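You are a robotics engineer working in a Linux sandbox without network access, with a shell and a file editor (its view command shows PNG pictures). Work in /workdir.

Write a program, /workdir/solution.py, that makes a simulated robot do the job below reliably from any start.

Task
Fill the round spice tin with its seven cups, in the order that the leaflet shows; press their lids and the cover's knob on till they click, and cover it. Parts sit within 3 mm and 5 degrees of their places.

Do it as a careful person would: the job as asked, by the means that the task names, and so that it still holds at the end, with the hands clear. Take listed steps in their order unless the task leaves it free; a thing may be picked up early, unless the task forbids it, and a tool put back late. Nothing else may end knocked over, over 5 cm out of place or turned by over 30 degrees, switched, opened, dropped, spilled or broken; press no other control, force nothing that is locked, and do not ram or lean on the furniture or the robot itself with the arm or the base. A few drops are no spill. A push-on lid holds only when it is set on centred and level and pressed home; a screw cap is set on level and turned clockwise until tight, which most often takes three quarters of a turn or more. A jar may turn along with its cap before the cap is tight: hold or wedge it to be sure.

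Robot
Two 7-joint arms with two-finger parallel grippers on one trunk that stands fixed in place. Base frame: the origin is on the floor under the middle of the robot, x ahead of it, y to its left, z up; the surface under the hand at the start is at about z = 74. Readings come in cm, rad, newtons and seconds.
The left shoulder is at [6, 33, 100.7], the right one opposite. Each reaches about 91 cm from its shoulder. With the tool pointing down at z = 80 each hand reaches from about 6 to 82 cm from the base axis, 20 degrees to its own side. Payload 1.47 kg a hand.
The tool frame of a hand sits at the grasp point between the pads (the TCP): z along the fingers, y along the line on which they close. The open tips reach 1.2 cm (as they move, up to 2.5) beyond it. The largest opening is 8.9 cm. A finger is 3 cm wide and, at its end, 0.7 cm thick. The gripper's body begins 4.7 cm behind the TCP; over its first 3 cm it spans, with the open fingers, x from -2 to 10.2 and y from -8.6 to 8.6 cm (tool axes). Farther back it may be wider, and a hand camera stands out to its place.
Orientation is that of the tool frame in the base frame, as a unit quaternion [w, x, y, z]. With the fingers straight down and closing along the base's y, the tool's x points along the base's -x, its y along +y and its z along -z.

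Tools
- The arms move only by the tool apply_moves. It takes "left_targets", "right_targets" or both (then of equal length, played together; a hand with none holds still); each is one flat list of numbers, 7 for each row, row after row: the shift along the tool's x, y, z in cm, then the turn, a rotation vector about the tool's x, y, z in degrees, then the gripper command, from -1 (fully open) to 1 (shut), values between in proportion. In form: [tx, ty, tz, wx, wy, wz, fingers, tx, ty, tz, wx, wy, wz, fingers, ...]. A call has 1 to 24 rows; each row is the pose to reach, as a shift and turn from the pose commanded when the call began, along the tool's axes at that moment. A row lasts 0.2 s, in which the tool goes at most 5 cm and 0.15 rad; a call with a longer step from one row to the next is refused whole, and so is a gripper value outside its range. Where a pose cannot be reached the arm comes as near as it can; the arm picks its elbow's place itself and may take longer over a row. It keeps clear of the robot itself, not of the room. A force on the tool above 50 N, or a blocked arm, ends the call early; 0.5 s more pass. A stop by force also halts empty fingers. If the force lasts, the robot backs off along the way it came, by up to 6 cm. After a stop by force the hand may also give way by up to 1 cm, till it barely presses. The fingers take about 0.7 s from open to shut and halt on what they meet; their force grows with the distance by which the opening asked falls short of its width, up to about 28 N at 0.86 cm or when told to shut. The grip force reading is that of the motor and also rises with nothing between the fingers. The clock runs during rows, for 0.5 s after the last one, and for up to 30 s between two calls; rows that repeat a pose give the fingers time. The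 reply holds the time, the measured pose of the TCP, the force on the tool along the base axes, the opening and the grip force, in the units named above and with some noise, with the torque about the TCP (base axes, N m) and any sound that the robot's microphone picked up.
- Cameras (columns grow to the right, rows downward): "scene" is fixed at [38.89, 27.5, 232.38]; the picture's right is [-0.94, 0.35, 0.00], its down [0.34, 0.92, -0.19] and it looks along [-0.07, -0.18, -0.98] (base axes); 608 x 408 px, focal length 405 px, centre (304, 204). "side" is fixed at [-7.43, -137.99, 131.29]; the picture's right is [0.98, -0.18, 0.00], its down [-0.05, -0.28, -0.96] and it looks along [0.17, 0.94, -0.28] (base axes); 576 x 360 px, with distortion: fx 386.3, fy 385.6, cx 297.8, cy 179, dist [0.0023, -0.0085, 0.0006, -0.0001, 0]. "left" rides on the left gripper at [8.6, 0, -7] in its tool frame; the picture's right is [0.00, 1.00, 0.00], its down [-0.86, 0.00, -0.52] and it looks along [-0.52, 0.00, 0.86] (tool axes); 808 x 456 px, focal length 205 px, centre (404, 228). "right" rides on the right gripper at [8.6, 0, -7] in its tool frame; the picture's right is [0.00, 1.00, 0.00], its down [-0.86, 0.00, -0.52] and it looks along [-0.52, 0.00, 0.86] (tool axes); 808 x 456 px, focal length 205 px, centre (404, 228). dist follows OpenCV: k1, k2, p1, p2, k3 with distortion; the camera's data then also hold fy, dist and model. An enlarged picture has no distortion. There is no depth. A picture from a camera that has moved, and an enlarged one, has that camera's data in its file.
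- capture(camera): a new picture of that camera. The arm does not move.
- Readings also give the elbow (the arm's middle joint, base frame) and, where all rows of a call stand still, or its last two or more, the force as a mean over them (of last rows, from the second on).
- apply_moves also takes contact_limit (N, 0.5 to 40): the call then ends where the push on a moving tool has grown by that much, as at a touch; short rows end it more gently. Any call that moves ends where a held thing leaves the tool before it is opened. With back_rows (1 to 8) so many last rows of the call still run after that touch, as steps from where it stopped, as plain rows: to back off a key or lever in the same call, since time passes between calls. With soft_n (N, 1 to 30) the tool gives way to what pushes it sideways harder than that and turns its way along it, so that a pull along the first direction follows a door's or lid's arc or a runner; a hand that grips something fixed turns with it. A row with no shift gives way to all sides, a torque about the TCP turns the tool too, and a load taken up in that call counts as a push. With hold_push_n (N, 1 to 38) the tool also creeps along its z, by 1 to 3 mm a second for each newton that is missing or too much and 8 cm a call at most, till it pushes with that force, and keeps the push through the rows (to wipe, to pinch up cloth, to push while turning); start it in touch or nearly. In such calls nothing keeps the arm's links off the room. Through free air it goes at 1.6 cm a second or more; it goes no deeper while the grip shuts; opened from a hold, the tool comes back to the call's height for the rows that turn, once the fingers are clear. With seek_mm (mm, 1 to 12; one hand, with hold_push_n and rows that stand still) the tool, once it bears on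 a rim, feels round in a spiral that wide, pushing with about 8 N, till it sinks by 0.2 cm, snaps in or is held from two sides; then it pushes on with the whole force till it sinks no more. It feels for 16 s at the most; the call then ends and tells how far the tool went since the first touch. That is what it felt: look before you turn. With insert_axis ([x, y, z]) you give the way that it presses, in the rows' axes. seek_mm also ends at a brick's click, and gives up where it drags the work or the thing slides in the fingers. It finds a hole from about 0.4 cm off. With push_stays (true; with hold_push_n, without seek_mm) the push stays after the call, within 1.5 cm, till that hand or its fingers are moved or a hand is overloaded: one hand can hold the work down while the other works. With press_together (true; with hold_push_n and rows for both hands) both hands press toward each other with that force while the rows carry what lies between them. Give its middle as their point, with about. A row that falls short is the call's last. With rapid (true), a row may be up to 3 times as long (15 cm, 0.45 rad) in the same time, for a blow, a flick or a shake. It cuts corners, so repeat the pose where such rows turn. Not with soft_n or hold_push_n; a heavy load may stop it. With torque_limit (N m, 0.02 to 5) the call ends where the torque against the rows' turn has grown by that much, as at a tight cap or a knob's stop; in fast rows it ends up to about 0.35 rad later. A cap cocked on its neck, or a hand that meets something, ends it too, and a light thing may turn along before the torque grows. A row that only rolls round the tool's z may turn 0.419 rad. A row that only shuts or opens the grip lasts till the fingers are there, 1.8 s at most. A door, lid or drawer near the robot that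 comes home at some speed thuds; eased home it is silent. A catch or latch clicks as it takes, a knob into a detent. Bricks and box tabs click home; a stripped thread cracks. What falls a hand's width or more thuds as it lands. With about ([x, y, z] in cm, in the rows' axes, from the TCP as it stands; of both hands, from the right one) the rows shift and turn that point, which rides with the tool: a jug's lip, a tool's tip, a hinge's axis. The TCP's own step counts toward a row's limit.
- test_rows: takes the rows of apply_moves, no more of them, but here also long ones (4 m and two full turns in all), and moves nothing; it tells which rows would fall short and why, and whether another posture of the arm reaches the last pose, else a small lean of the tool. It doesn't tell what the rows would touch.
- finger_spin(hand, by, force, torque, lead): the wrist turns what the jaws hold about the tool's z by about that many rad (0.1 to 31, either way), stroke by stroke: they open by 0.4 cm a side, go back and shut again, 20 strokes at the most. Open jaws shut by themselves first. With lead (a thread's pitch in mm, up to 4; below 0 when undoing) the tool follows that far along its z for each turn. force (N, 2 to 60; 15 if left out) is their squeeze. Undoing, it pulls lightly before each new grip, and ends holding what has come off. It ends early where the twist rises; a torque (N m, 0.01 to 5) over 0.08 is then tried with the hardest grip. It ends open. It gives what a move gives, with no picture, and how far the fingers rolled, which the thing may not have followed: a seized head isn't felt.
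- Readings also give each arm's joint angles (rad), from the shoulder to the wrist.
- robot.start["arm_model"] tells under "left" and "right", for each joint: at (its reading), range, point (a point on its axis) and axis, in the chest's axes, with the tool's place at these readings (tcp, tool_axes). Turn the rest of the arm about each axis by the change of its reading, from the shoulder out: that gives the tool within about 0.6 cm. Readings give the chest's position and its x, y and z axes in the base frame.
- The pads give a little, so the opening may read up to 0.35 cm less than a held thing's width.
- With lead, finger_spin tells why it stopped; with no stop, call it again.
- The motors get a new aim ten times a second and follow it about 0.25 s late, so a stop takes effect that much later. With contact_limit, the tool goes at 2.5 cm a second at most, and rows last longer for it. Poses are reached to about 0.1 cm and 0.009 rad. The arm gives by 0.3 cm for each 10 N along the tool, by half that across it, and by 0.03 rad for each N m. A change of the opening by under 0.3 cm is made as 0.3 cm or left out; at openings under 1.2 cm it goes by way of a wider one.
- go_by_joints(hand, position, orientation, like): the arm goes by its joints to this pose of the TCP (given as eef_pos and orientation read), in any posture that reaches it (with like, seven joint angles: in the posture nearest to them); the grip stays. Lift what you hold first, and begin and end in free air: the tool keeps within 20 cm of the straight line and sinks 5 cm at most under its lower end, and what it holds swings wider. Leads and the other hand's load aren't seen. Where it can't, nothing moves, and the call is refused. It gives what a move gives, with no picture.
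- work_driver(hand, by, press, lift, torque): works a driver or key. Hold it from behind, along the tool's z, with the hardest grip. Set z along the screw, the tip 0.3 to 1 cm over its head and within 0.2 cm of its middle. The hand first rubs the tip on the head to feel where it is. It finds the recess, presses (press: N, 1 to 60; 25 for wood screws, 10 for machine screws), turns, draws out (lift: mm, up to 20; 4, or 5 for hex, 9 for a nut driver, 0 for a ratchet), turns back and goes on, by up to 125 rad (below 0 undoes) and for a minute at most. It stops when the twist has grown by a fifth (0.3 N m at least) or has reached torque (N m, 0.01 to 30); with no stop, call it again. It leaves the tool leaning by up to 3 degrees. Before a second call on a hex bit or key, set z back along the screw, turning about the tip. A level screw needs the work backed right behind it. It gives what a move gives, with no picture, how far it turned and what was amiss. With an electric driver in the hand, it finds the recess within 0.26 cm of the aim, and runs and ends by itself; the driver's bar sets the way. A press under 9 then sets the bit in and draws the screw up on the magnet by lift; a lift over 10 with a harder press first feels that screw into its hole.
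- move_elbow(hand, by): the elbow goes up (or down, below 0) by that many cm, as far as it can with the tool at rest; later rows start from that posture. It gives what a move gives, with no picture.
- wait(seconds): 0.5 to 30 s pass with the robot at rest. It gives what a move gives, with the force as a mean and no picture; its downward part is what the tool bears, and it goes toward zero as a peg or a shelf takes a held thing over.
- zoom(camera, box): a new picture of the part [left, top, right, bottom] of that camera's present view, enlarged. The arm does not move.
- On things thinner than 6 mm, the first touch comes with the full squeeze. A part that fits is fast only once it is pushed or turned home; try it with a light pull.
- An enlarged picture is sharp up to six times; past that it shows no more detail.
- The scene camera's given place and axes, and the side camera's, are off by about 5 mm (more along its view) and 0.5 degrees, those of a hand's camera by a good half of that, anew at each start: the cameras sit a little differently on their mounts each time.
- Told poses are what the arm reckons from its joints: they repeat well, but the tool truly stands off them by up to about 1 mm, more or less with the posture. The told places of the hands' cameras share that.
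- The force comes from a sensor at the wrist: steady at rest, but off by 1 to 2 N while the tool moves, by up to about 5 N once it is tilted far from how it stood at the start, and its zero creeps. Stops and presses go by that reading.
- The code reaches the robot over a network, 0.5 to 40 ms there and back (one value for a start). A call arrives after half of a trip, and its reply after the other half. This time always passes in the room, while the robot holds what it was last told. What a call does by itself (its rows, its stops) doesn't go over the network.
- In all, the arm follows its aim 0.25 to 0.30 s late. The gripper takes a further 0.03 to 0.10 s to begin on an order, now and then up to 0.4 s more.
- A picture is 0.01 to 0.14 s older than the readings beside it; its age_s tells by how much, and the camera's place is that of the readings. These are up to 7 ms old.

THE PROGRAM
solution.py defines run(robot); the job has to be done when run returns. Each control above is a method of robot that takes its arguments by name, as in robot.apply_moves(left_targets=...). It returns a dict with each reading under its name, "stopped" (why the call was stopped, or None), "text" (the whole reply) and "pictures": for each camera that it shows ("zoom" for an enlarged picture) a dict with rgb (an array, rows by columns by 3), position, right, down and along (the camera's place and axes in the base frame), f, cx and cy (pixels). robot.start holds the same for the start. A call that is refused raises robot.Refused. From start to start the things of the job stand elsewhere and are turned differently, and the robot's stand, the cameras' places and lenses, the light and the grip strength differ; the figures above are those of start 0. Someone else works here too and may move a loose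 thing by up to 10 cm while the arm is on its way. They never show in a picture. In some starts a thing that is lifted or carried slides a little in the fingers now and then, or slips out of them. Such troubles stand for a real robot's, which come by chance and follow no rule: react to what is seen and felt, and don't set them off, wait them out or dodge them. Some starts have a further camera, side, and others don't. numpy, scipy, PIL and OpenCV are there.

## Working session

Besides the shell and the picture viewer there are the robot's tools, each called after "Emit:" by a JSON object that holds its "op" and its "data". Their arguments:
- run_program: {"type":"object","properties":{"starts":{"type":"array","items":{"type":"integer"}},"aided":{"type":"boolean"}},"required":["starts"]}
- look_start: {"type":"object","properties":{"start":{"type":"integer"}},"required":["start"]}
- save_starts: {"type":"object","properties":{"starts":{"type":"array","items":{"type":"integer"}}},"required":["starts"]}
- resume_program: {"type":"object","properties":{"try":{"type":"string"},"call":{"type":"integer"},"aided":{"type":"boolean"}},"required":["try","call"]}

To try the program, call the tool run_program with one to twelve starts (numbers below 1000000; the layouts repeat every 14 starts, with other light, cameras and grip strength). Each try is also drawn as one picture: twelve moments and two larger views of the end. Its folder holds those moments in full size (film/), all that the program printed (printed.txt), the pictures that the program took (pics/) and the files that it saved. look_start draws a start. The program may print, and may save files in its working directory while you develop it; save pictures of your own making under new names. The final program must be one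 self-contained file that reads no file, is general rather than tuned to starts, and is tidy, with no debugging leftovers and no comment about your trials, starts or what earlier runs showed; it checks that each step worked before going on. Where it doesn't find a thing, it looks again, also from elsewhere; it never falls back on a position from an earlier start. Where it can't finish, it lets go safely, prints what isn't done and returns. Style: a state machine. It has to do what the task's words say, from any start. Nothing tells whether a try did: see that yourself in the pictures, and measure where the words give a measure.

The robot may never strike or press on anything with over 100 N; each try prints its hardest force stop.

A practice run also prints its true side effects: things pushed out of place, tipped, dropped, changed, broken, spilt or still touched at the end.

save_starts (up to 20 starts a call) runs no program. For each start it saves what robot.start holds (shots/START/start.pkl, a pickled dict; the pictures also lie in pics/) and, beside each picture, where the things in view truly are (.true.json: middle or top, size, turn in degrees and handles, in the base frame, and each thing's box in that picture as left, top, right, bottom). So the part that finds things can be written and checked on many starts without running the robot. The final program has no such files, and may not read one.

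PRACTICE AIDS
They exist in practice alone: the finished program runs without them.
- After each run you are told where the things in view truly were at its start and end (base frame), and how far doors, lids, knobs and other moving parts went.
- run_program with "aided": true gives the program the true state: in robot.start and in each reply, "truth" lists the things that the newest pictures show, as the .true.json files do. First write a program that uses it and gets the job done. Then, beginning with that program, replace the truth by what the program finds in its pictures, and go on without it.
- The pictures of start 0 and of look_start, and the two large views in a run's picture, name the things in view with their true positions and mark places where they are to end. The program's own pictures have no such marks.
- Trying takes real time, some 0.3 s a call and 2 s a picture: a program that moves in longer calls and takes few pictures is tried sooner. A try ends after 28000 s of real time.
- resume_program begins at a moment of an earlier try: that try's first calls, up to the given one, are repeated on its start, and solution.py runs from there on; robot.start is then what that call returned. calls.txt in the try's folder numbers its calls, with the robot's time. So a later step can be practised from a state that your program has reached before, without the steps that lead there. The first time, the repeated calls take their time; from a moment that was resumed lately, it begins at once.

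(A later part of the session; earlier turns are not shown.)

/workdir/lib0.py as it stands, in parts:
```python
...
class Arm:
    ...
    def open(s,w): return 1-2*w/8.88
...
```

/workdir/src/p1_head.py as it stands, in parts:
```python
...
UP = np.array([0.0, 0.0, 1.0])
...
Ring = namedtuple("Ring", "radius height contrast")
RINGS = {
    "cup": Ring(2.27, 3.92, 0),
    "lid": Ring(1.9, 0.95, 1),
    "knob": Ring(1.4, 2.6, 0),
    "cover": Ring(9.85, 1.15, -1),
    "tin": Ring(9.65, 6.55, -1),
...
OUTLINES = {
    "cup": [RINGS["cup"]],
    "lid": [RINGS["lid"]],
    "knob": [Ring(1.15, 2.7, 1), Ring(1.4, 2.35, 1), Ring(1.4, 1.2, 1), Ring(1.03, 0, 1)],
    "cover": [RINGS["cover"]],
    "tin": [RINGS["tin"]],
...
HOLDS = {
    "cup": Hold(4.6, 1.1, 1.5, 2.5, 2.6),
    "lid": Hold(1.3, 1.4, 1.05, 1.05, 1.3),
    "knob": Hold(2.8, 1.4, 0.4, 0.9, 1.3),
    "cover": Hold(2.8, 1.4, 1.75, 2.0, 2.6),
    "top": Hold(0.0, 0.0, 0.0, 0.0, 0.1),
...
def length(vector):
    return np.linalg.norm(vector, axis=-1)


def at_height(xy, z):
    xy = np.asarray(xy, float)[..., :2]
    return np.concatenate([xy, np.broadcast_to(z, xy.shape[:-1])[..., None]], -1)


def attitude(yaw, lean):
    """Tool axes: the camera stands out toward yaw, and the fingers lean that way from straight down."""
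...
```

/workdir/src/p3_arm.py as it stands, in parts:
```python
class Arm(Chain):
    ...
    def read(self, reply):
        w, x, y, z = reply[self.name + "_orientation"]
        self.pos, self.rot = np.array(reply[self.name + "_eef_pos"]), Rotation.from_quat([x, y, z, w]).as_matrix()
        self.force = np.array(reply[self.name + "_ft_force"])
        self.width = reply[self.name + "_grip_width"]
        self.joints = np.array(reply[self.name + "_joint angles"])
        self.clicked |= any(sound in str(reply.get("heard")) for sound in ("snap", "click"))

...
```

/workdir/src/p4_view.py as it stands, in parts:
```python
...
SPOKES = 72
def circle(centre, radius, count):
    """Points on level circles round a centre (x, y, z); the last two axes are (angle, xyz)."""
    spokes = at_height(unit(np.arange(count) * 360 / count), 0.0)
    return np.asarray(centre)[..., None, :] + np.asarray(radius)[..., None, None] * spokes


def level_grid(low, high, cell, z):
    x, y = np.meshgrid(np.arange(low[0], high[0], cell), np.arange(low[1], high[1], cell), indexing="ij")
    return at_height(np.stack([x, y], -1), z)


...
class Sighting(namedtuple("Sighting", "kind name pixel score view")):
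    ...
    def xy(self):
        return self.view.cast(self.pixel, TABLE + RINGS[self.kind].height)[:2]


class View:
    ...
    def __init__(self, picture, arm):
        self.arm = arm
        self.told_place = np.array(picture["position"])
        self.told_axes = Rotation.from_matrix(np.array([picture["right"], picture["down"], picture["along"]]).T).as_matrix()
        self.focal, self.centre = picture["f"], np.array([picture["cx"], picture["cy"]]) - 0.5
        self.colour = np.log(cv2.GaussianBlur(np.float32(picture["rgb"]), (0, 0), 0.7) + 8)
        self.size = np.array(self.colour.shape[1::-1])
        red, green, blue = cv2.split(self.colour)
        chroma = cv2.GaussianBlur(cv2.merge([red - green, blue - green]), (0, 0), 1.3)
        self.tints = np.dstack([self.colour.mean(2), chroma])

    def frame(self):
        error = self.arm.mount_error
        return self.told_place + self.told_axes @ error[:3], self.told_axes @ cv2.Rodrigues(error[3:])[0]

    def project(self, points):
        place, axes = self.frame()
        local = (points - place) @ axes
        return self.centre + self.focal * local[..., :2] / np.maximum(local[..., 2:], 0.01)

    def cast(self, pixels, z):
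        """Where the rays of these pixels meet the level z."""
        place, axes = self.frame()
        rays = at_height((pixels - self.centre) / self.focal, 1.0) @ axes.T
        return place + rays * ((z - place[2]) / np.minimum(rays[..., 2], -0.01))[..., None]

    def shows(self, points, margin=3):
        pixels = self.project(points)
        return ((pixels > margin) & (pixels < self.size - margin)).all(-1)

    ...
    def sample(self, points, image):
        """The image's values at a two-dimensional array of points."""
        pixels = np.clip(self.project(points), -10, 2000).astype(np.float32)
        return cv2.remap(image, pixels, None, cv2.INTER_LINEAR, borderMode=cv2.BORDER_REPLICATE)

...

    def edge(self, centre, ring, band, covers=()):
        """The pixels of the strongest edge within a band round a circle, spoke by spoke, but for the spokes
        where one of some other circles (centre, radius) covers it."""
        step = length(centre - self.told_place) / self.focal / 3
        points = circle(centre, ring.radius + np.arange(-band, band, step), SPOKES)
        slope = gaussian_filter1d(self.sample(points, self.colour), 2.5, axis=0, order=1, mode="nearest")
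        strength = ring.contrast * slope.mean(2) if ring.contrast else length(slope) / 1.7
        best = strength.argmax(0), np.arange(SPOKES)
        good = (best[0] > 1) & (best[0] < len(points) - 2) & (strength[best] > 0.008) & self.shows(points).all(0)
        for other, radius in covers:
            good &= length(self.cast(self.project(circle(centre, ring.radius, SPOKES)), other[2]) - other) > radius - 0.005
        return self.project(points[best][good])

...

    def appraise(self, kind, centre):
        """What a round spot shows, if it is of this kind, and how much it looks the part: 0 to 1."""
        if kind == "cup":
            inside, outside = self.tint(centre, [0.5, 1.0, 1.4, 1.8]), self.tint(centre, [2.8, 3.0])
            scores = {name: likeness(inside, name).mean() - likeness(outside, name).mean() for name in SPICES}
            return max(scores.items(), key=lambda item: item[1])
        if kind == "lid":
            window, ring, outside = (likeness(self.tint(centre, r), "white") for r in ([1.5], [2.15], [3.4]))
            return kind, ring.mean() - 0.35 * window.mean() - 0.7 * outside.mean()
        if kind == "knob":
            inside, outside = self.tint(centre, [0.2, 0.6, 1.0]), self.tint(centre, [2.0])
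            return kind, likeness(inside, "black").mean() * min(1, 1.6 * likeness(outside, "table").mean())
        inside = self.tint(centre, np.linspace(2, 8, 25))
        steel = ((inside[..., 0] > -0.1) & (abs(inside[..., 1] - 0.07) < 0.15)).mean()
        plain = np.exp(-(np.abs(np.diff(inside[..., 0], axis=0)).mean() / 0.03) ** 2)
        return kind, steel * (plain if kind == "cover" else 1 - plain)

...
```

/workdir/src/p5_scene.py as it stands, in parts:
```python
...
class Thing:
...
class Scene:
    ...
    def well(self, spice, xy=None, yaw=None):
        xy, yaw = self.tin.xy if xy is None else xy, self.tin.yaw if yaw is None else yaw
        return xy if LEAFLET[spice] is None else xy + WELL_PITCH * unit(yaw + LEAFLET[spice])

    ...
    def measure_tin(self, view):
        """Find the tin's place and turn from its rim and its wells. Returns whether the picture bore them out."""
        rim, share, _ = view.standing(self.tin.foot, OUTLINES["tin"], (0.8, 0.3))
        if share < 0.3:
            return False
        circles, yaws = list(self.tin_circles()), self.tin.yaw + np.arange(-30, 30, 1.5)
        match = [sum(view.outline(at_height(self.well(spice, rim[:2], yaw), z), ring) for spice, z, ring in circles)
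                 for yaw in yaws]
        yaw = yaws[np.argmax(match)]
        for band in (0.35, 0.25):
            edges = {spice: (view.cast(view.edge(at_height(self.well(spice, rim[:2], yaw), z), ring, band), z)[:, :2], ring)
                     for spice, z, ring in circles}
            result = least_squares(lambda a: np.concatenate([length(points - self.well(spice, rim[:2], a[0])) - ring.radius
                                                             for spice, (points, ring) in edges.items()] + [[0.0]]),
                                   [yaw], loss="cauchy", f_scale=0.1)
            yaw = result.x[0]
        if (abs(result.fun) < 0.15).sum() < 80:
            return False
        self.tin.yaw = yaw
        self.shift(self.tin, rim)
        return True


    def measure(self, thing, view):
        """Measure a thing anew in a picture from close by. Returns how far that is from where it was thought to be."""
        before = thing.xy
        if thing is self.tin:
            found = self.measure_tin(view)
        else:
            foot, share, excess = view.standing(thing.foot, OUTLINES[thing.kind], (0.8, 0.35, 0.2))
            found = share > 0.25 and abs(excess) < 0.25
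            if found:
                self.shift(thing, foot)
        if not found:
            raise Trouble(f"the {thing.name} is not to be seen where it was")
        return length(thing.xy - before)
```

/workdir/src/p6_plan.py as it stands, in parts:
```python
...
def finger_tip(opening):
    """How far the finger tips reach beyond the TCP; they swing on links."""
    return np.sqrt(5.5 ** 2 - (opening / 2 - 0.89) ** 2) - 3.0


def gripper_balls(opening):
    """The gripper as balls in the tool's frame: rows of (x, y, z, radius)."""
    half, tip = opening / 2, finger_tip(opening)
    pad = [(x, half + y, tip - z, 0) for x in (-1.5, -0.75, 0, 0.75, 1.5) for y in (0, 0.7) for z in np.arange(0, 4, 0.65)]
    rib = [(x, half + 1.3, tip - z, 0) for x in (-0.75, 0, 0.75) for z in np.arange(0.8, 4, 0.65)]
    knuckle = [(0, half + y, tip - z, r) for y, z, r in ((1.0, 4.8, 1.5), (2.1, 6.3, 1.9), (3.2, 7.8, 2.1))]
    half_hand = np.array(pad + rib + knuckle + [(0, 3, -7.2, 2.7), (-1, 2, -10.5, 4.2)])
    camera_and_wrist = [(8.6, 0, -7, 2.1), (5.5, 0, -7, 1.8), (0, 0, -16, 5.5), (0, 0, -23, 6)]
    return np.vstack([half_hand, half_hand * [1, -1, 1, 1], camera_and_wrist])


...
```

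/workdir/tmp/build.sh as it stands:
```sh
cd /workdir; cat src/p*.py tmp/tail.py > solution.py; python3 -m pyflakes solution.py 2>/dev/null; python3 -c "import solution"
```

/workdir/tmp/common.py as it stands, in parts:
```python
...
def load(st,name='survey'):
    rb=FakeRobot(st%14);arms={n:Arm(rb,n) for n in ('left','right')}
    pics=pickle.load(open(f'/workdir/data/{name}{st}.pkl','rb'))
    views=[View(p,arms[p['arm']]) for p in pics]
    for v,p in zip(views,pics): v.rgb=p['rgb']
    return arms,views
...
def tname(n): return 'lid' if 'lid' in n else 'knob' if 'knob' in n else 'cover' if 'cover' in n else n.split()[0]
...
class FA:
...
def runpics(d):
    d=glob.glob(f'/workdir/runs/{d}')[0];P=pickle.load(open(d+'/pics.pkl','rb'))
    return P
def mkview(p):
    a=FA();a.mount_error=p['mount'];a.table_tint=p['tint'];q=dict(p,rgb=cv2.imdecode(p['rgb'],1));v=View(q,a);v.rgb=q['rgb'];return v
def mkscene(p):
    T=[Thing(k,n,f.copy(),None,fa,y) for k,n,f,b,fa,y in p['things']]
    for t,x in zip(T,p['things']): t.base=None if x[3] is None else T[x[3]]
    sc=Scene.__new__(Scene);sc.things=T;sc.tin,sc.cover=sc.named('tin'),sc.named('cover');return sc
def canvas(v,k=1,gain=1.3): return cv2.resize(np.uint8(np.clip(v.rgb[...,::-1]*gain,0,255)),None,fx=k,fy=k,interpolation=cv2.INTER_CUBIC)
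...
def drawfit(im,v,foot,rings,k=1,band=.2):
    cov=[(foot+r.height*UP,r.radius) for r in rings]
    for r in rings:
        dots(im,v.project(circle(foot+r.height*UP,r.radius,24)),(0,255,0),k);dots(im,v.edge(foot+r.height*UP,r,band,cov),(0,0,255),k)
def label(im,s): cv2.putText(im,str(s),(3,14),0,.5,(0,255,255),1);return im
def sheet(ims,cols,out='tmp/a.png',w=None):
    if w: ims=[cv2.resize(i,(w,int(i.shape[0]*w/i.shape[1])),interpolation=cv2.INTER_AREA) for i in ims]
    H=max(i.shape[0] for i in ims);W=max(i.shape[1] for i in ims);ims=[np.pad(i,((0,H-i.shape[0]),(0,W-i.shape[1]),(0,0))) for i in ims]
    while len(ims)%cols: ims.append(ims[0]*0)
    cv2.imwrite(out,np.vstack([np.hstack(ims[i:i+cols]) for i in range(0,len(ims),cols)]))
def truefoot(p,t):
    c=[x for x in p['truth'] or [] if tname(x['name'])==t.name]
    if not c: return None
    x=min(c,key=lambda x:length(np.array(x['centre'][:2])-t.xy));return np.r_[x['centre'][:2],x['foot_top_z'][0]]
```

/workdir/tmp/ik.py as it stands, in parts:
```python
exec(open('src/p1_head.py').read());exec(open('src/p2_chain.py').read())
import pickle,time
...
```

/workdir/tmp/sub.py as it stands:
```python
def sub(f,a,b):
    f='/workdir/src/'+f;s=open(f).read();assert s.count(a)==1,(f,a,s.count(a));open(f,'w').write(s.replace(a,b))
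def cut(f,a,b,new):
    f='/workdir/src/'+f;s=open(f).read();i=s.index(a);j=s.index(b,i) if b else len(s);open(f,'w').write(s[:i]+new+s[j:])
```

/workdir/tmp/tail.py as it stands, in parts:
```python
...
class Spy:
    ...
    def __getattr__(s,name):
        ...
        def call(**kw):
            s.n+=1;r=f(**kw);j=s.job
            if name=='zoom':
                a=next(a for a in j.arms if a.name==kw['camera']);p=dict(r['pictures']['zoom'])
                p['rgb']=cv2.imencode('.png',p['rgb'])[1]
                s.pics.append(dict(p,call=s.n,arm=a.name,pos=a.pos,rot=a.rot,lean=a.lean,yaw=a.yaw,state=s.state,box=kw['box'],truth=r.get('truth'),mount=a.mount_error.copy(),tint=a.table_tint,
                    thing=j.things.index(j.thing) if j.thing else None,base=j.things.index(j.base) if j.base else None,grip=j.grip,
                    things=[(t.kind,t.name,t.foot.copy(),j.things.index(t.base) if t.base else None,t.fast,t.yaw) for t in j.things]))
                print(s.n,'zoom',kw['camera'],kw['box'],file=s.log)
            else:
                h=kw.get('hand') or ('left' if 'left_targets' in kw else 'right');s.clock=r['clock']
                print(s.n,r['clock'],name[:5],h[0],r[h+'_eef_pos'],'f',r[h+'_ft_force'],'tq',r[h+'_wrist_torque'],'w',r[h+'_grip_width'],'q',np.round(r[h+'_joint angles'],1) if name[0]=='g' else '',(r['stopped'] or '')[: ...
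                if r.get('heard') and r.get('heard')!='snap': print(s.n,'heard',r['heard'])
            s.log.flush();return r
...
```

```bash
cd /workdir; python3 - <<'E'
import pickle
P=pickle.load(open('runs/013_start9/pics.pkl','rb'))
for p in P:
    if p['call'] in (854,855,916,949,950,959):
        print(p['call'],p['pos'],p['yaw'],p['lean'])
        for t in p['truth']:
            if abs(t['centre'][0]-p['pos'][0])<6 and abs(t['centre'][1]-p['pos'][1])<6: print('   ',{k:v for k,v in t.items() if k not in('box','boxes')})
E
```

```text
854 [58.57 11.95 87.28] 40.411989893538205 12.0
    {'name': 'turmeric cup', 'centre': [61.4, 14.0, 76.4], 'size': [4.6, 4.6, 4.0], 'yaw': 137.0, 'tilt': 0, 'foot_top_z': [74.4, 78.4]}
    {'name': 'chilli powder cup', 'centre': [61.0, 8.0, 76.4], 'size': [4.6, 4.6, 4.0], 'yaw': 128.0, 'tilt': 0, 'foot_top_z': [74.4, 78.4]}
    {'name': 'cardamom cup', 'centre': [56.2, 17.4, 76.4], 'size': [4.6, 4.6, 4.0], 'yaw': -130.0, 'tilt': 0, 'foot_top_z': [74.4, 78.4]}
    {'name': 'cumin cup', 'centre': [55.7, 11.3, 76.4], 'size': [4.6, 4.6, 4.0], 'yaw': -19.0, 'tilt': 0, 'foot_top_z': [74.4, 78.4]}
    {'name': 'window cup lid', 'centre': [58.8, 12.1, 84.4], 'size': [5.2, 5.1, 2.0], 'yaw': -151.0, 'tilt': 0, 'foot_top_z': [83.4, 85.5]}
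855 [58.57 11.95 87.28] 40.411989893538205 12.0
    {'name': 'turmeric cup', 'centre': [61.4, 14.0, 76.4], 'size': [4.6, 4.6, 4.0], 'yaw': 137.0, 'tilt': 0, 'foot_top_z': [74.4, 78.4]}
    {'name': 'chilli powder cup', 'centre': [61.0, 8.0, 76.4], 'size': [4.6, 4.6, 4.0], 'yaw': 128.0, 'tilt': 0, 'foot_top_z': [74.4, 78.4]}
    {'name': 'cardamom cup', 'centre': [56.2, 17.4, 76.4], 'size': [4.6, 4.6, 4.0], 'yaw': -130.0, 'tilt': 0, 'foot_top_z': [74.4, 78.4]}
    {'name': 'cumin cup', 'centre': [55.7, 11.3, 76.4], 'size': [4.6, 4.6, 4.0], 'yaw': -19.0, 'tilt': 0, 'foot_top_z': [74.4, 78.4]}
    {'name': 'window cup lid', 'centre': [58.8, 12.2, 84.4], 'size': [5.2, 5.1, 2.0], 'yaw': -151.0, 'tilt': 0, 'foot_top_z': [83.4, 85.4]}
916 [58.64 11.74 87.31] 40.411989893538205 12.0
    {'name': 'turmeric cup', 'centre': [61.5, 14.2, 76.4], 'size': [4.6, 4.6, 4.0], 'yaw': 139.0, 'tilt': 0, 'foot_top_z': [74.4, 78.4]}
    {'name': 'chilli powder cup', 'centre': [61.0, 8.0, 76.4], 'size': [4.6, 4.6, 4.0], 'yaw': 128.0, 'tilt': 0, 'foot_top_z': [74.4, 78.4]}
    {'name': 'cardamom cup', 'centre': [56.2, 17.4, 76.4], 'size': [4.6, 4.6, 4.0], 'yaw': -130.0, 'tilt': 0, 'foot_top_z': [74.4, 78.4]}
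    {'name': 'cumin cup', 'centre': [55.8, 11.4, 76.4], 'size': [4.6, 4.6, 4.0], 'yaw': -19.0, 'tilt': 0, 'foot_top_z': [74.4, 78.4]}
    {'name': 'window cup lid', 'centre': [61.4, 14.2, 78.8], 'size': [5.2, 5.1, 2.0], 'yaw': -154.0, 'tilt': 0, 'foot_top_z': [77.8, 79.8]}
949 [64.07 17.64 87.22] -14.732386204819525 6.0
    {'name': 'turmeric cup', 'centre': [61.4, 14.2, 76.4], 'size': [4.6, 4.6, 4.0], 'yaw': 139.0, 'tilt': 0, 'foot_top_z': [74.4, 78.4]}
    {'name': 'mustard seed cup', 'centre': [66.8, 17.1, 76.4], 'size': [4.6, 4.6, 4.0], 'yaw': 57.0, 'tilt': 0, 'foot_top_z': [74.4, 78.4]}
    {'name': 'masoor dal cup', 'centre': [61.5, 20.3, 76.4], 'size': [4.6, 4.6, 4.0], 'yaw': -135.0, 'tilt': 0, 'foot_top_z': [74.4, 78.4]}
    {'name': 'window cup lid', 'centre': [61.4, 14.2, 78.7], 'size': [5.2, 5.1, 2.0], 'yaw': -154.0, 'tilt': 0, 'foot_top_z': [77.7, 79.7]}
    {'name': 'window cup lid', 'centre': [64.3, 17.5, 84.5], 'size': [5.2, 5.1, 2.0], 'yaw': 89.0, 'tilt': 0, 'foot_top_z': [83.5, 85.5]}
950 [64.07 17.64 87.22] -14.732386204819525 6.0
    {'name': 'turmeric cup', 'centre': [61.4, 14.2, 76.4], 'size': [4.6, 4.6, 4.0], 'yaw': 139.0, 'tilt': 0, 'foot_top_z': [74.4, 78.4]}
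    {'name': 'mustard seed cup', 'centre': [66.8, 17.1, 76.4], 'size': [4.6, 4.6, 4.0], 'yaw': 57.0, 'tilt': 0, 'foot_top_z': [74.4, 78.4]}
    {'name': 'masoor dal cup', 'centre': [61.5, 20.3, 76.4], 'size': [4.6, 4.6, 4.0], 'yaw': -135.0, 'tilt': 0, 'foot_top_z': [74.4, 78.4]}
    {'name': 'window cup lid', 'centre': [61.4, 14.2, 78.7], 'size': [5.2, 5.1, 2.0], 'yaw': -154.0, 'tilt': 0, 'foot_top_z': [77.7, 79.7]}
    {'name': 'window cup lid', 'centre': [64.3, 17.5, 84.5], 'size': [5.2, 5.1, 2.0], 'yaw': 89.0, 'tilt': 0, 'foot_top_z': [83.5, 85.5]}
959 [64.02 17.71 87.2 ] -14.732386204819525 6.0
    {'name': 'turmeric cup', 'centre': [61.4, 14.2, 76.4], 'size': [4.6, 4.6, 4.0], 'yaw': 139.0, 'tilt': 0, 'foot_top_z': [74.4, 78.4]}
    {'name': 'mustard seed cup', 'centre': [66.8, 17.0, 76.4], 'size': [4.6, 4.6, 4.0], 'yaw': 57.0, 'tilt': 0, 'foot_top_z': [74.4, 78.4]}
    {'name': 'masoor dal cup', 'centre': [61.5, 20.3, 76.4], 'size': [4.6, 4.6, 4.0], 'yaw': -135.0, 'tilt': 0, 'foot_top_z': [74.4, 78.4]}
    {'name': 'window cup lid', 'centre': [61.4, 14.2, 78.7], 'size': [5.2, 5.1, 2.0], 'yaw': -154.0, 'tilt': 0, 'foot_top_z': [77.7, 79.7]}
    {'name': 'window cup lid', 'centre': [66.8, 17.0, 78.8], 'size': [5.2, 5.1, 2.0], 'yaw': 93.0, 'tilt': 0, 'foot_top_z': [77.8, 79.8]}
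```

```bash
cd /workdir; cat > tmp/e5.py <<'E'
exec(open('tmp/common.py').read())
for d in sys.argv[1:]:
  for dd in sorted(glob.glob('runs/'+d)):
    P=runpics(dd[5:]);print(dd)
    for p in P:
        if p['state']=='aim' and p['box'][1]==0 and p['truth']:
            sc=mkscene(p);t=sc.things[p['thing']];foot=p['pos']+p['rot']@p['grip']
            c=[x for x in p['truth'] if tname(x['name'])==t.name]
            if not c: print(p['call'],t.name,'none');continue
            x=min(c,key=lambda x:length(np.array(x['centre'][:2])-foot[:2]))
            print('  ',p['call'],t.name,p['lean'],np.r_[x['centre'][:2],x['foot_top_z'][0]]-foot,x['tilt'],x['size'])
E
python3 tmp/e5.py '013*'; grep -h "left the tool" runs/013*/log.txt | cut -c1-60; cat runs/013_start0/printed.txt | head -30
```

```text
runs/013_start0
   55 turmeric 0.0 [ 0.07 -0.1  -0.29] 1 [4.6, 4.6, 4.0]
   77 mustard 0.0 [ 0.14  0.04 -0.05] 0 [4.6, 4.6, 4.0]
   99 urad 6.0 [ 0.14 -0.18  0.02] 0 [4.6, 4.6, 4.0]
   128 chilli 6.0 [-0.03  0.12 -0.02] 0 [4.6, 4.6, 4.0]
   169 cumin 0.0 [0.16 0.01 0.03] 0 [4.6, 4.6, 4.0]
   212 cardamom 0.0 [ 0.11 -0.05 -0.03] 0 [4.6, 4.6, 4.0]
   252 masoor 0.0 [0.06 0.07 0.06] 0 [4.6, 4.6, 4.0]
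   278 masoor 0.0 [ 0.01 -0.13 -0.08] 0 [4.6, 4.6, 4.0]
   300 lid 0.0 [ 0.04 -0.11 -0.01] 0 [5.2, 5.1, 2.0]
   430 lid 0.0 [ 0.1  -0.07 -0.05] 0 [5.2, 5.1, 2.0]
   491 lid 0.0 [ 0.1  -0.16 -0.07] 0 [5.2, 5.1, 2.0]
   552 lid 0.0 [ 0.1  -0.07 -0.1 ] 0 [5.2, 5.1, 2.0]
   695 lid 0.0 [ 0.1  -0.08 -0.08] 0 [5.2, 5.1, 2.0]
   830 lid 0.0 [ 0.11 -0.07 -0.04] 0 [5.2, 5.1, 2.0]
runs/013_start3
   52 turmeric 6.0 [ 0.04 -0.04  0.04] 0 [4.6, 4.6, 4.0]
   79 mustard 0.0 [ 0.01 -0.06 -0.12] 0 [4.6, 4.6, 4.0]
   123 urad 0.0 [ 0.04  0.01 -0.05] 0 [4.6, 4.6, 4.0]
   151 chilli 0.0 [-0.05 -0.19  0.01] 0 [4.6, 4.6, 4.0]
   242 cumin 0.0 [0.19 0.01 0.05] 0 [4.6, 4.6, 4.0]
   280 cardamom 0.0 [ 0.14 -0.05 -0.  ] 0 [4.6, 4.6, 4.0]
   315 masoor 0.0 [0.07 0.04 0.04] 0 [4.6, 4.6, 4.0]
   366 lid 0.0 [-0.02 -0.03 -0.03] 0 [5.2, 5.1, 2.0]
   503 lid 0.0 [ 0.01 -0.07 -0.05] 0 [5.2, 5.1, 2.0]
   639 lid 0.0 [ 0.02 -0.11 -0.05] 0 [5.2, 5.1, 2.0]
   772 lid 0.0 [ 0.01 -0.12 -0.01] 0 [5.2, 5.1, 2.0]
   898 lid 0.0 [-0.03 -0.02 -0.02] 0 [5.2, 5.1, 2.0]
runs/013_start5
   51 turmeric 12.0 [ 0.03  0.11 -0.73] 1 [4.6, 4.6, 4.0]
   144 mustard 0.0 [ 0.16 -0.   -0.02] 0 [4.6, 4.6, 4.0]
   181 urad 0.0 [ 0.15 -0.26 -0.03] 0 [4.6, 4.6, 4.0]
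   233 chilli 18.0 [0.03 0.05 0.06] 0 [4.6, 4.6, 4.0]
   256 chilli 0.0 [ 0.    0.06 -0.08] 0 [4.6, 4.6, 4.0]
   341 cumin 0.0 [ 0.06 -0.02 -0.06] 0 [4.6, 4.6, 4.0]
   385 cardamom 0.0 [ 0.21 -0.25  0.01] 0 [4.6, 4.6, 4.0]
   419 masoor 0.0 [-0.03 -0.22  0.03] 0 [4.6, 4.6, 4.0]
   441 lid 0.0 [ 0.18 -0.15  0.04] 0 [5.2, 5.1, 2.0]
   585 lid 12.0 [ 0.25 -0.16 -0.06] 0 [5.2, 5.1, 2.0]
   731 lid 12.0 [ 0.12 -0.06 -0.05] 0 [5.2, 5.1, 2.0]
   875 lid 12.0 [ 0.21 -0.15 -0.04] 0 [5.2, 5.1, 2.0]
   1016 lid 12.0 [ 0.21 -0.14 -0.08] 0 [5.2, 5.1, 2.0]
runs/013_start9
   55 turmeric 0.0 [ 0.13 -0.14 -0.07] 0 [4.6, 4.6, 4.0]
   76 mustard 0.0 [ 0.07 -0.08  0.03] 0 [4.6, 4.6, 4.0]
   150 urad 0.0 [ 0.01 -0.21  0.01] 0 [4.6, 4.6, 4.0]
   178 chilli 0.0 [-0.01  0.11  0.04] 0 [4.6, 4.6, 4.0]
   274 cumin 0.0 [ 0.15  0.07 -0.05] 0 [4.6, 4.6, 4.0]
   347 cardamom 6.0 [-0.01 -0.06 -0.05] 0 [4.6, 4.6, 4.0]
   389 masoor 6.0 [-0.02 -0.06  0.01] 1 [4.6, 4.6, 4.0]
   423 lid 6.0 [ 0.01 -0.08 -0.02] 0 [5.2, 5.1, 2.0]
   568 lid 6.0 [ 0.05 -0.06 -0.03] 0 [5.2, 5.1, 2.0]
   714 lid 6.0 [-0.03 -0.03  0.  ] 0 [5.2, 5.1, 2.0]
   854 lid 12.0 [ 0.05  0.01 -0.02] 0 [5.2, 5.1, 2.0]
   949 lid 6.0 [-0.   -0.08  0.02] 0 [5.2, 5.1, 2.0]
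   987 lid 0.0 [ 0.   -0.07 -0.03] 0 [5.2, 5.1, 2.0]
   1134 lid 0.0 [ 0.03 -0.07  0.01] 0 [5.2, 5.1, 2.0]
187 296.9 apply r [36.97, -26.81, 88.33] f [-0.1, 0.3, 0.0] 
220 334.5 go_by r [40.6, -0.85, 89.56] f [0.8, 0.3, -0.8] tq
!! the right arm was stopped (right hand): the held thing le
[call 366] In set_down: the lid does not go into its place.
[call 430] In aim: the turmeric is not to be seen where it was.
[call 491] In aim: the turmeric is not to be seen where it was.
[call 631] In set_down: the lid does not go into its place.
[call 767] In set_down: the lid does not go into its place.
[call 896] In set_down: the lid does not go into its place.
Not done: lid, lid, lid, lid, lid, lid, lid, knob, cover.
calls 904 clock 1261.4
```

```bash
cd /workdir; cat tmp/sub.py; python3 - <<'E'
exec(open('/workdir/tmp/sub.py').read())
cut('p4_view.py','    def edge(self','    def appraise','''    def clear(self, points):
        """Whether each of an array of points is in the picture and not behind a finger."""
        return self.shows(points) & (self.sample(points, self.fingers) == 0)

    def edge(self, centre, ring, band, covers=()):
        """The pixels of the strongest edge within a band round a circle, spoke by spoke, but for the spokes
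        where one of some other circles (centre, radius) covers it."""
        step = length(centre - self.told_place) / self.focal / 3
        points = circle(centre, ring.radius + np.arange(-band, band, step), SPOKES)
        slope = gaussian_filter1d(self.sample(points, self.colour), 2.5, axis=0, order=1, mode="nearest")
        strength = ring.contrast * slope.mean(2) if ring.contrast else length(slope) / 1.7
        best = strength.argmax(0), np.arange(SPOKES)
        good = (best[0] > 1) & (best[0] < len(points) - 2) & (strength[best] > 0.008) & self.clear(points).all(0)
        for other, radius in covers:
            good &= length(self.cast(self.project(circle(centre, ring.radius, SPOKES)), other[2]) - other) > radius - 0.005
        return self.project(points[best][good])

    def outline(self, feet, rings, reach=0.2):
        """For each of some places, how much of the circles lies on edges that run along them: 0 to 1."""
        scores = []
        for ring in rings:
            points = circle(np.atleast_2d(feet)[:, None] + ring.height * UP, ring.radius + np.array([-reach, 0, reach]), 48)
            inner, on, outer = self.sample(points.reshape(-1, 48, 3), self.colour).reshape(points.shape).swapaxes(0, 1)
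            if ring.contrast:
                across = np.maximum(0, 1.7 * ring.contrast * (outer - inner).mean(-1))
            else:
                across = np.maximum(length(outer - on), length(on - inner))
            along = length(on - np.roll(on, 1, 1))
            scores.append(across / (across + along + 0.15) * self.clear(points[:, 1]))
        return np.mean(scores, (0, 2))

    def search(self, feet, rings):
        """Of many places, the one where a thing's outline best suits the picture."""
        feet = feet.reshape(-1, 3)
        return feet[self.outline(feet, rings, 0.1).argmax()]

    def fit(self, foot, rings, bands, spread):
        """Refine where a thing is from the edges of its outline: its foot, and the share of the outline found.
        The spread tells how far the given foot may be off along x, y and z."""
        eye = self.frame()[0]
        start, share = np.array(foot, float), 0.0
        for band in bands:
            solid = [(foot + ring.height * UP, ring.radius) for ring in rings]
            edges = [self.edge(foot + ring.height * UP, ring, band, [s for s in solid if s[0][2] != foot[2] + ring.height])
                     for ring in rings]
            slopes = (self.cast(np.vstack(edges), eye[2] - 1) - eye)[:, :2]
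            radii, heights, _ = np.repeat(rings, [len(edge) for edge in edges], 0).T
            if len(slopes) < 12:
                return start, 0.0

            def gaps(guess):
                points = eye[:2] + slopes * (eye[2] - guess[2] - heights)[:, None]
                return (length(points - guess[:2]) - radii) * (eye[2] - start[2]) / (eye[2] - guess[2])

            def misfit(guess):
                return np.r_[0.4 * np.arcsinh(gaps(guess) * 6 / band), (guess - start) / spread]

            foot = least_squares(misfit, foot, xtol=1e-6).x
            share = (abs(gaps(foot)) < 0.1).sum() / SPOKES
        return foot, share

    def standing(self, foot, rings, bands=(0.45, 0.2)):
        """Like fit, for a thing whose height is known. Also tells how far its radius seems to be off."""
        found, share = self.fit(foot, rings, bands, 2.0)
        eye, (radius, height, _) = self.frame()[0], rings[0]
        centre = self.cast(self.project(found + height * UP), foot[2] + height)
        return at_height(centre, foot[2]), share, radius * (found[2] - foot[2]) / (eye[2] - found[2] - height)

''')
sub('p4_view.py','''        self.tints = np.dstack([self.colour.mean(2), chroma])
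''','''        self.tints = np.dstack([self.colour.mean(2), chroma])
        self.fingers = np.zeros(self.size[::-1], np.uint8)
        for side in (1, -1):
            corners = self.project(arm.pos + finger_points(arm.width) * [1, side, 1] @ arm.rot.T)
            cv2.fillConvexPoly(self.fingers, cv2.convexHull(np.int32(corners)), 255)
''')
sub('p6_plan.py','''def gripper_balls(opening):
    """The gripper as balls in the tool's frame: rows of (x, y, z, radius)."""
    half, tip = opening / 2, finger_tip(opening)
    pad = [(x, half + y, tip - z, 0) for x in (-1.5, -0.75, 0, 0.75, 1.5) for y in (0, 0.7) for z in np.arange(0, 4, 0.65)]
    rib = [(x, half + 1.3, tip - z, 0) for x in (-0.75, 0, 0.75) for z in np.arange(0.8, 4, 0.65)]
''','''def finger_points(opening):
    """Points on one finger, in the tool's frame."""
    half, tip = opening / 2, finger_tip(opening)
    pad = [(x, half + y, tip - z) for x in (-1.5, -0.75, 0, 0.75, 1.5) for y in (0, 0.7) for z in np.arange(0, 4, 0.65)]
    rib = [(x, half + 1.3, tip - z) for x in (-0.75, 0, 0.75) for z in np.arange(0.8, 4, 0.65)]
    return np.array(pad + rib)


def gripper_balls(opening):
    """The gripper as balls in the tool's frame: rows of (x, y, z, radius)."""
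    half, tip = opening / 2, finger_tip(opening)
''')
sub('p6_plan.py','half_hand = np.array(pad + rib + knuckle + [(0, 3, -7.2, 2.7), (-1, 2, -10.5, 4.2)])','half_hand = np.vstack([np.pad(finger_points(opening), ((0, 0), (0, 1))), knuckle, (0, 3, -7.2, 2.7), (-1, 2, -10.5, 4.2)])')
sub('p5_scene.py','view.outline(at_height(self.well(spice, rim[:2], yaw), z), ring)','view.outline(at_height(self.well(spice, rim[:2], yaw), z - ring.height), [ring])')
sub('p5_scene.py','''            foot, share, excess = view.standing(thing.foot, OUTLINES[thing.kind], (0.8, 0.35, 0.2))
''','''            rings = OUTLINES[thing.kind]
            foot = view.search(level_grid(before - 0.96, before + 1, 0.08, thing.foot[2]), rings)
            foot, share, excess = view.standing(foot, rings, (0.22, 0.15))
''')
sub('p1_head.py','''    "cup": [RINGS["cup"]],
    "lid": [RINGS["lid"]],''','''    "cup": [Ring(2.2, 4.0, 0)],
    "lid": [Ring(2.0, 0.9, 1), Ring(2.5, 0.9, -1)],''')
s=open('tmp/common.py').read()
s=s.replace("a=FA();a.mount_error=p['mount'];","a=FA();a.pos=p['pos'];a.rot=p['rot'];a.width=p.get('width') or gw(p);a.mount_error=p['mount'];")
s+='''
def gw(p):
    if p['thing'] is None or p['state']=='survey': return 8.88
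    h=HOLDS[p['things'][p['thing']][0]]
    return {'aim':h.width,'grasp':h.width+h.room,'check':h.width+.6}.get(p['state'],5.2)
'''
s=s.replace("    cov=[(foot+r.height*UP,r.radius) for r in rings]\n    for r in rings:\n","    for r in rings:\n        cov=[(foot+q.height*UP,q.radius) for q in rings if q.height!=r.height]\n")
open('tmp/common.py','w').write(s)
s=open('tmp/tail.py').read()
s=s.replace("pos=a.pos,rot=a.rot,","pos=a.pos,rot=a.rot,width=a.width,")
open('tmp/tail.py','w').write(s)
E
cat > tmp/e6.py <<'E'
exec(open('tmp/common.py').read())
ims=[];E=[]
for dd in sorted(glob.glob('runs/'+sys.argv[1])):
    P=runpics(dd[5:]);print(dd)
    for i,p in enumerate(P):
        if p['state']=='aim' and p['box'][1]==0 and p['things'][p['thing']][0]=='lid' and P[i-1]['state']=='grasp':
            g=P[i-1];vg=mkview(g);sg=mkscene(g);t=sg.things[g['thing']];old=t.xy.copy();sg.measure(t,vg)
            fg=vg.fit(t.foot,OUTLINES['lid'],(.2,.15),2.)
            # dead reckoned grip with new measure
            told=p['grip']+(np.r_[t.xy-mkscene(p).things[p['thing']].xy,0]@g['rot'])*[1,0,1]
            v=mkview(p);sc=mkscene(p);b=sc.things[p['base']];held=p['pos']+p['rot']@told
            sc.measure(b,v);ex=v.standing(b.foot,OUTLINES['cup'],(.2,.15))[1:]
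            eb=b.foot-truefoot(p,b);eh=held-truefoot(p,Thing('lid','lid',held))
            s=''
            if P[i+1]['state']=='aim':
                v2=mkview(P[i+1]);f,sh=v2.fit(held,OUTLINES['lid'],(.2,.15),2.);s=((f-held),round(sh,2))
                b2=mkscene(p).things[p['base']];s=(s,v2.standing(b.foot,OUTLINES['cup'],(.2,.15))[0]-b.foot)
                if len(ims)<6:
                    im=canvas(v2);im[v2.fingers>0]+=40;drawfit(im,v2,f,OUTLINES['lid']);drawfit(im,v2,b.foot,OUTLINES['cup']);ims.append(im[100:,150:650])
            e=(eb-eh)@attitude(p['yaw'],0);E.append(e)
            print('  ',p['call'],b.name[:4],p['arm'][0],p['lean'],'err',e[:2],np.array(ex),'grasp',fg[0]-t.foot,round(fg[1],2),'hand',s)
print(np.mean(E,0),np.std(E,0))
sheet(ims,3)
E
python3 tmp/e6.py '013*' | sed 's/array//g; s/np.float64//g'
```

```text
def sub(f,a,b):
    f='/workdir/src/'+f;s=open(f).read();assert s.count(a)==1,(f,a,s.count(a));open(f,'w').write(s.replace(a,b))
def cut(f,a,b,new):
    f='/workdir/src/'+f;s=open(f).read();i=s.index(a);j=s.index(b,i) if b else len(s);open(f,'w').write(s[:i]+new+s[j:])
runs/013_start0
   300 turm l 0.0 err [0.09 0.07] [ 1.   -0.05] grasp [ 0.15 -0.05  0.18] 0.93 hand ((([ 0.13, -0.09,  0.18]), (0.94)), ([0.02, 0.01, 0.  ]))
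   430 turm l 0.0 err [0.08 0.01] [ 1.   -0.05] grasp [ 0.16 -0.06  0.19] 0.92 hand 
   491 turm l 0.0 err [0.11 0.12] [ 1.   -0.05] grasp [ 0.16 -0.06  0.2 ] 0.93 hand 
   552 turm l 0.0 err [0.09 0.01] [ 0.99 -0.05] grasp [ 0.15 -0.05  0.18] 0.93 hand ((([ 0.11, -0.11,  0.17]), (1.0)), ([0.01, 0.  , 0.  ]))
   695 turm l 0.0 err [0.07 0.01] [ 1.   -0.04] grasp [ 0.18 -0.06  0.21] 0.93 hand ((([ 0.15, -0.15,  0.21]), (0.96)), ([-0.  ,  0.01,  0.  ]))
   830 turm l 0.0 err [ 0.09 -0.06] [ 1.   -0.05] grasp [ 0.16 -0.05  0.19] 0.93 hand ((([ 0.11, -0.07,  0.16]), (0.92)), ([ 0.03, -0.  ,  0.  ]))
runs/013_start3
   366 turm l 0.0 err [ 0.02 -0.02] [ 0.97 -0.04] grasp [ 0.17 -0.03  0.18] 0.93 hand ((([ 0.11, -0.03,  0.15]), (1.04)), ([0.01, 0.01, 0.  ]))
   503 turm l 0.0 err [0.09 0.06] [ 1.   -0.04] grasp [ 0.17 -0.03  0.19] 0.93 hand ((([ 0.15, -0.03,  0.22]), (0.89)), ([0.01, 0.03, 0.  ]))
   639 turm l 0.0 err [0.18 0.05] [ 0.96 -0.04] grasp [ 0.16 -0.03  0.18] 0.93 hand ((([ 0.17, -0.05,  0.18]), (0.93)), ([0.  , 0.01, 0.  ]))
   772 turm l 0.0 err [0.1  0.12] [ 0.97 -0.03] grasp [ 0.16 -0.03  0.18] 0.94 hand ((([ 0.11, -0.1 ,  0.19]), (1.0)), ([0.01, 0.03, 0.  ]))
   898 turm l 0.0 err [-0.01 -0.03] [ 0.94 -0.04] grasp [ 0.17 -0.03  0.18] 0.94 hand ((([ 0.05, -0.07,  0.15]), (1.0)), ([0.  , 0.01, 0.  ]))
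runs/013_start5
   441 turm l 0.0 err [0.15 0.03] [ 1.   -0.03] grasp [0.26 0.01 0.29] 0.88 hand ((([ 0.26, -0.03,  0.31]), (0.97)), ([0.02, 0.02, 0.  ]))
   585 turm l 12.0 err [ 0.22 -0.04] [ 0.9  -0.03] grasp [ 0.13 -0.06  0.25] 0.93 hand ((([ 0.26, -0.04,  0.23]), (0.92)), ([-0.04,  0.03,  0.  ]))
   731 turm l 12.0 err [ 0.16 -0.09] [ 1.   -0.01] grasp [ 0.12 -0.06  0.24] 0.96 hand ((([ 0.16, -0.01,  0.31]), (0.89)), ([-0.06, -0.  ,  0.  ]))
   875 turm l 12.0 err [ 0.23 -0.03] [ 1.   -0.02] grasp [ 0.12 -0.06  0.24] 0.93 hand ((([ 0.2 , -0.02,  0.35]), (0.88)), ([-0.07,  0.01,  0.  ]))
   1016 turm l 12.0 err [0.18 0.02] [ 0.93 -0.06] grasp [ 0.13 -0.06  0.25] 0.93 hand ((([0.17, 0.01, 0.28]), (0.85)), ([-0.  ,  0.05,  0.  ]))
runs/013_start9
   423 turm l 6.0 err [0.07 0.05] [ 0.99 -0.06] grasp [ 0.07 -0.06  0.13] 0.96 hand ((([ 0.11, -0.05,  0.17]), (1.06)), ([0.02, 0.02, 0.  ]))
   568 turm l 6.0 err [0.12 0.01] [ 1.   -0.08] grasp [ 0.08 -0.06  0.15] 0.97 hand ((([ 0.09, -0.08,  0.19]), (0.99)), ([0.  , 0.03, 0.  ]))
   714 turm l 6.0 err [ 0.04 -0.03] [ 0.96 -0.07] grasp [ 0.08 -0.06  0.14] 0.97 hand ((([ 0.09, -0.06,  0.19]), (0.94)), ([0.  , 0.04, 0.  ]))
   854 turm r 12.0 err [0.12 0.02] [0.96 0.02] grasp [0.13 0.02 0.23] 0.96 hand ((([0.13, 0.11, 0.27]), (0.82)), ([-0.04, -0.  ,  0.  ]))
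   949 must l 6.0 err [0.06 0.1 ] [ 1.   -0.07] grasp [ 0.08 -0.06  0.14] 0.94 hand ((([ 0.11, -0.01,  0.16]), (0.93)), ([0.01, 0.02, 0.  ]))
   987 urad l 0.0 err [ 0.09 -0.04] [1.   0.04] grasp [ 0.09 -0.08  0.14] 0.89 hand ((([ 0.07, -0.03,  0.2 ]), (0.88)), ([-0.04, -0.06,  0.  ]))
   1134 urad l 0.0 err [ 0.16 -0.14] [1.   0.04] grasp [ 0.1  -0.09  0.16] 0.92 hand ((([ 0.15, -0.04,  0.18]), (0.99)), ([-0.06, -0.06,  0.  ]))
[0.11 0.01 0.03] [0.06 0.06 0.03]
```

View /workdir/tmp/a.png

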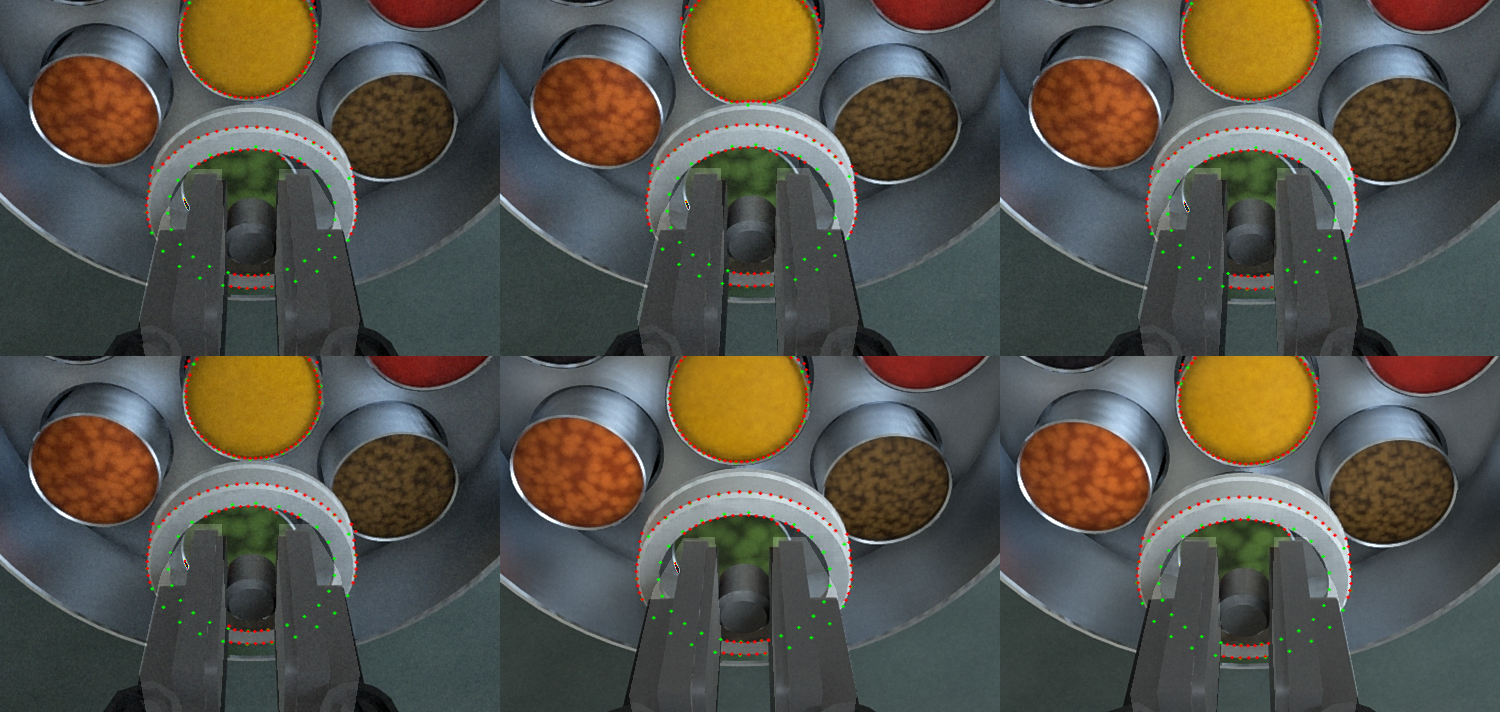

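```bash
cd /workdir; python3 - <<'E'
exec(open('/workdir/tmp/sub.py').read())
sub('p1_head.py','"lid": [Ring(2.0, 0.9, 1), Ring(2.5, 0.9, -1)],','"lid": [Ring(2.01, 1.02, 1), Ring(2.51, 1.02, -1)],')
E
python3 tmp/e6.py '013*' | sed 's/array//g; s/np.float64//g' | tr -d '()' | cut -c1-150
```

```text
runs/013_start0
   300 turm l 0.0 err [-0.02  0.07] [ 1.   -0.05] grasp [ 0.02 -0.01  0.03] 0.93 hand [ 0.01, -0.03,  0.02], 0.97, [0.02, 0.01, 0.  ]
   430 turm l 0.0 err [-0.03  0.01] [ 1.   -0.05] grasp [ 0.03 -0.01  0.03] 0.92 hand 
   491 turm l 0.0 err [0.   0.12] [ 1.   -0.05] grasp [ 0.03 -0.01  0.04] 0.93 hand 
   552 turm l 0.0 err [-0.02  0.01] [ 0.99 -0.05] grasp [ 0.02 -0.    0.02] 0.94 hand [-0.01, -0.05,  0.01], 1.0, [0.01, 0.  , 0.  ]
   695 turm l 0.0 err [-0.03  0.01] [ 1.   -0.04] grasp [ 0.05 -0.02  0.06] 0.93 hand [ 0.03, -0.08,  0.05], 0.97, [-0.  ,  0.01,  0.  ]
   830 turm l 0.0 err [-0.02 -0.06] [ 1.   -0.05] grasp [ 0.02 -0.01  0.03] 0.93 hand [-0.01, -0.01,  0.01], 0.92, [ 0.03, -0.  ,  0.  ]
runs/013_start3
   366 turm l 0.0 err [-0.09 -0.02] [ 0.97 -0.04] grasp [ 0.02 -0.    0.03] 0.93 hand [-0.02,  0.04, -0.01], 1.07, [0.01, 0.01, 0.  ]
   503 turm l 0.0 err [-0.02  0.06] [ 1.   -0.04] grasp [ 0.03 -0.    0.03] 0.93 hand [0.02, 0.04, 0.06], 0.89, [0.01, 0.03, 0.  ]
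   639 turm l 0.0 err [0.07 0.05] [ 0.96 -0.04] grasp [0.02 0.   0.02] 0.92 hand [0.03, 0.01, 0.02], 0.94, [0.  , 0.01, 0.  ]
   772 turm l 0.0 err [-0.01  0.12] [ 0.97 -0.03] grasp [ 0.02 -0.    0.02] 0.94 hand [-0.02, -0.03,  0.04], 0.99, [0.01, 0.03, 0.  ]
   898 turm l 0.0 err [-0.12 -0.03] [ 0.94 -0.04] grasp [ 0.02 -0.    0.02] 0.94 hand [-0.09, -0.01, -0.01], 1.03, [0.  , 0.01, 0.  ]
runs/013_start5
   441 turm l 0.0 err [0.04 0.03] [ 1.   -0.03] grasp [0.12 0.   0.13] 0.89 hand [0.12, 0.01, 0.14], 0.97, [0.02, 0.02, 0.  ]
   585 turm l 12.0 err [ 0.15 -0.04] [ 0.9  -0.03] grasp [ 0.04 -0.02  0.07] 0.93 hand [ 0.17, -0.01,  0.06], 0.9, [-0.04,  0.03,  0.  ]
   731 turm l 12.0 err [ 0.09 -0.09] [ 1.   -0.01] grasp [ 0.03 -0.02  0.07] 0.96 hand [0.07, 0.02, 0.14], 0.88, [-0.06, -0.  ,  0.  ]
   875 turm l 12.0 err [ 0.16 -0.03] [ 1.   -0.02] grasp [ 0.04 -0.02  0.08] 0.93 hand [0.11, 0.01, 0.18], 0.88, [-0.07,  0.01,  0.  ]
   1016 turm l 12.0 err [0.11 0.02] [ 0.93 -0.06] grasp [ 0.04 -0.02  0.08] 0.93 hand [0.08, 0.03, 0.12], 0.86, [-0.  ,  0.05,  0.  ]
runs/013_start9
   423 turm l 6.0 err [-0.01  0.05] [ 0.99 -0.06] grasp [-0.02  0.02 -0.03] 0.96 hand [ 0.01, -0.01,  0.  ], 1.07, [0.02, 0.02, 0.  ]
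   568 turm l 6.0 err [0.04 0.02] [ 1.   -0.08] grasp [-0.01  0.01 -0.01] 0.97 hand [-0.02, -0.04,  0.02], 0.99, [0.  , 0.03, 0.  ]
   714 turm l 6.0 err [-0.05 -0.03] [ 0.96 -0.07] grasp [-0.01  0.01 -0.02] 0.97 hand [-0.01, -0.02,  0.03], 0.94, [0.  , 0.04, 0.  ]
   854 turm r 12.0 err [0.05 0.02] [0.96 0.02] grasp [0.04 0.01 0.06] 0.96 hand [0.06, 0.05, 0.1 ], 0.83, [-0.04, -0.  ,  0.  ]
   949 must l 6.0 err [-0.03  0.1 ] [ 1.   -0.07] grasp [-0.01  0.01 -0.02] 0.96 hand [-0.  ,  0.02, -0.01], 0.97, [0.01, 0.02, 0.  ]
   987 urad l 0.0 err [-0.01 -0.04] [1.   0.04] grasp [-0.01  0.01 -0.02] 0.93 hand [-0.06,  0.02,  0.04], 0.89, [-0.04, -0.06,  0.  ]
   1134 urad l 0.0 err [ 0.05 -0.14] [1.   0.04] grasp [-0.  0. -0.] 0.92 hand [0.02, 0.01, 0.01], 1.01, [-0.06, -0.06,  0.  ]
[0.01 0.01 0.03] [0.07 0.06 0.03]
```

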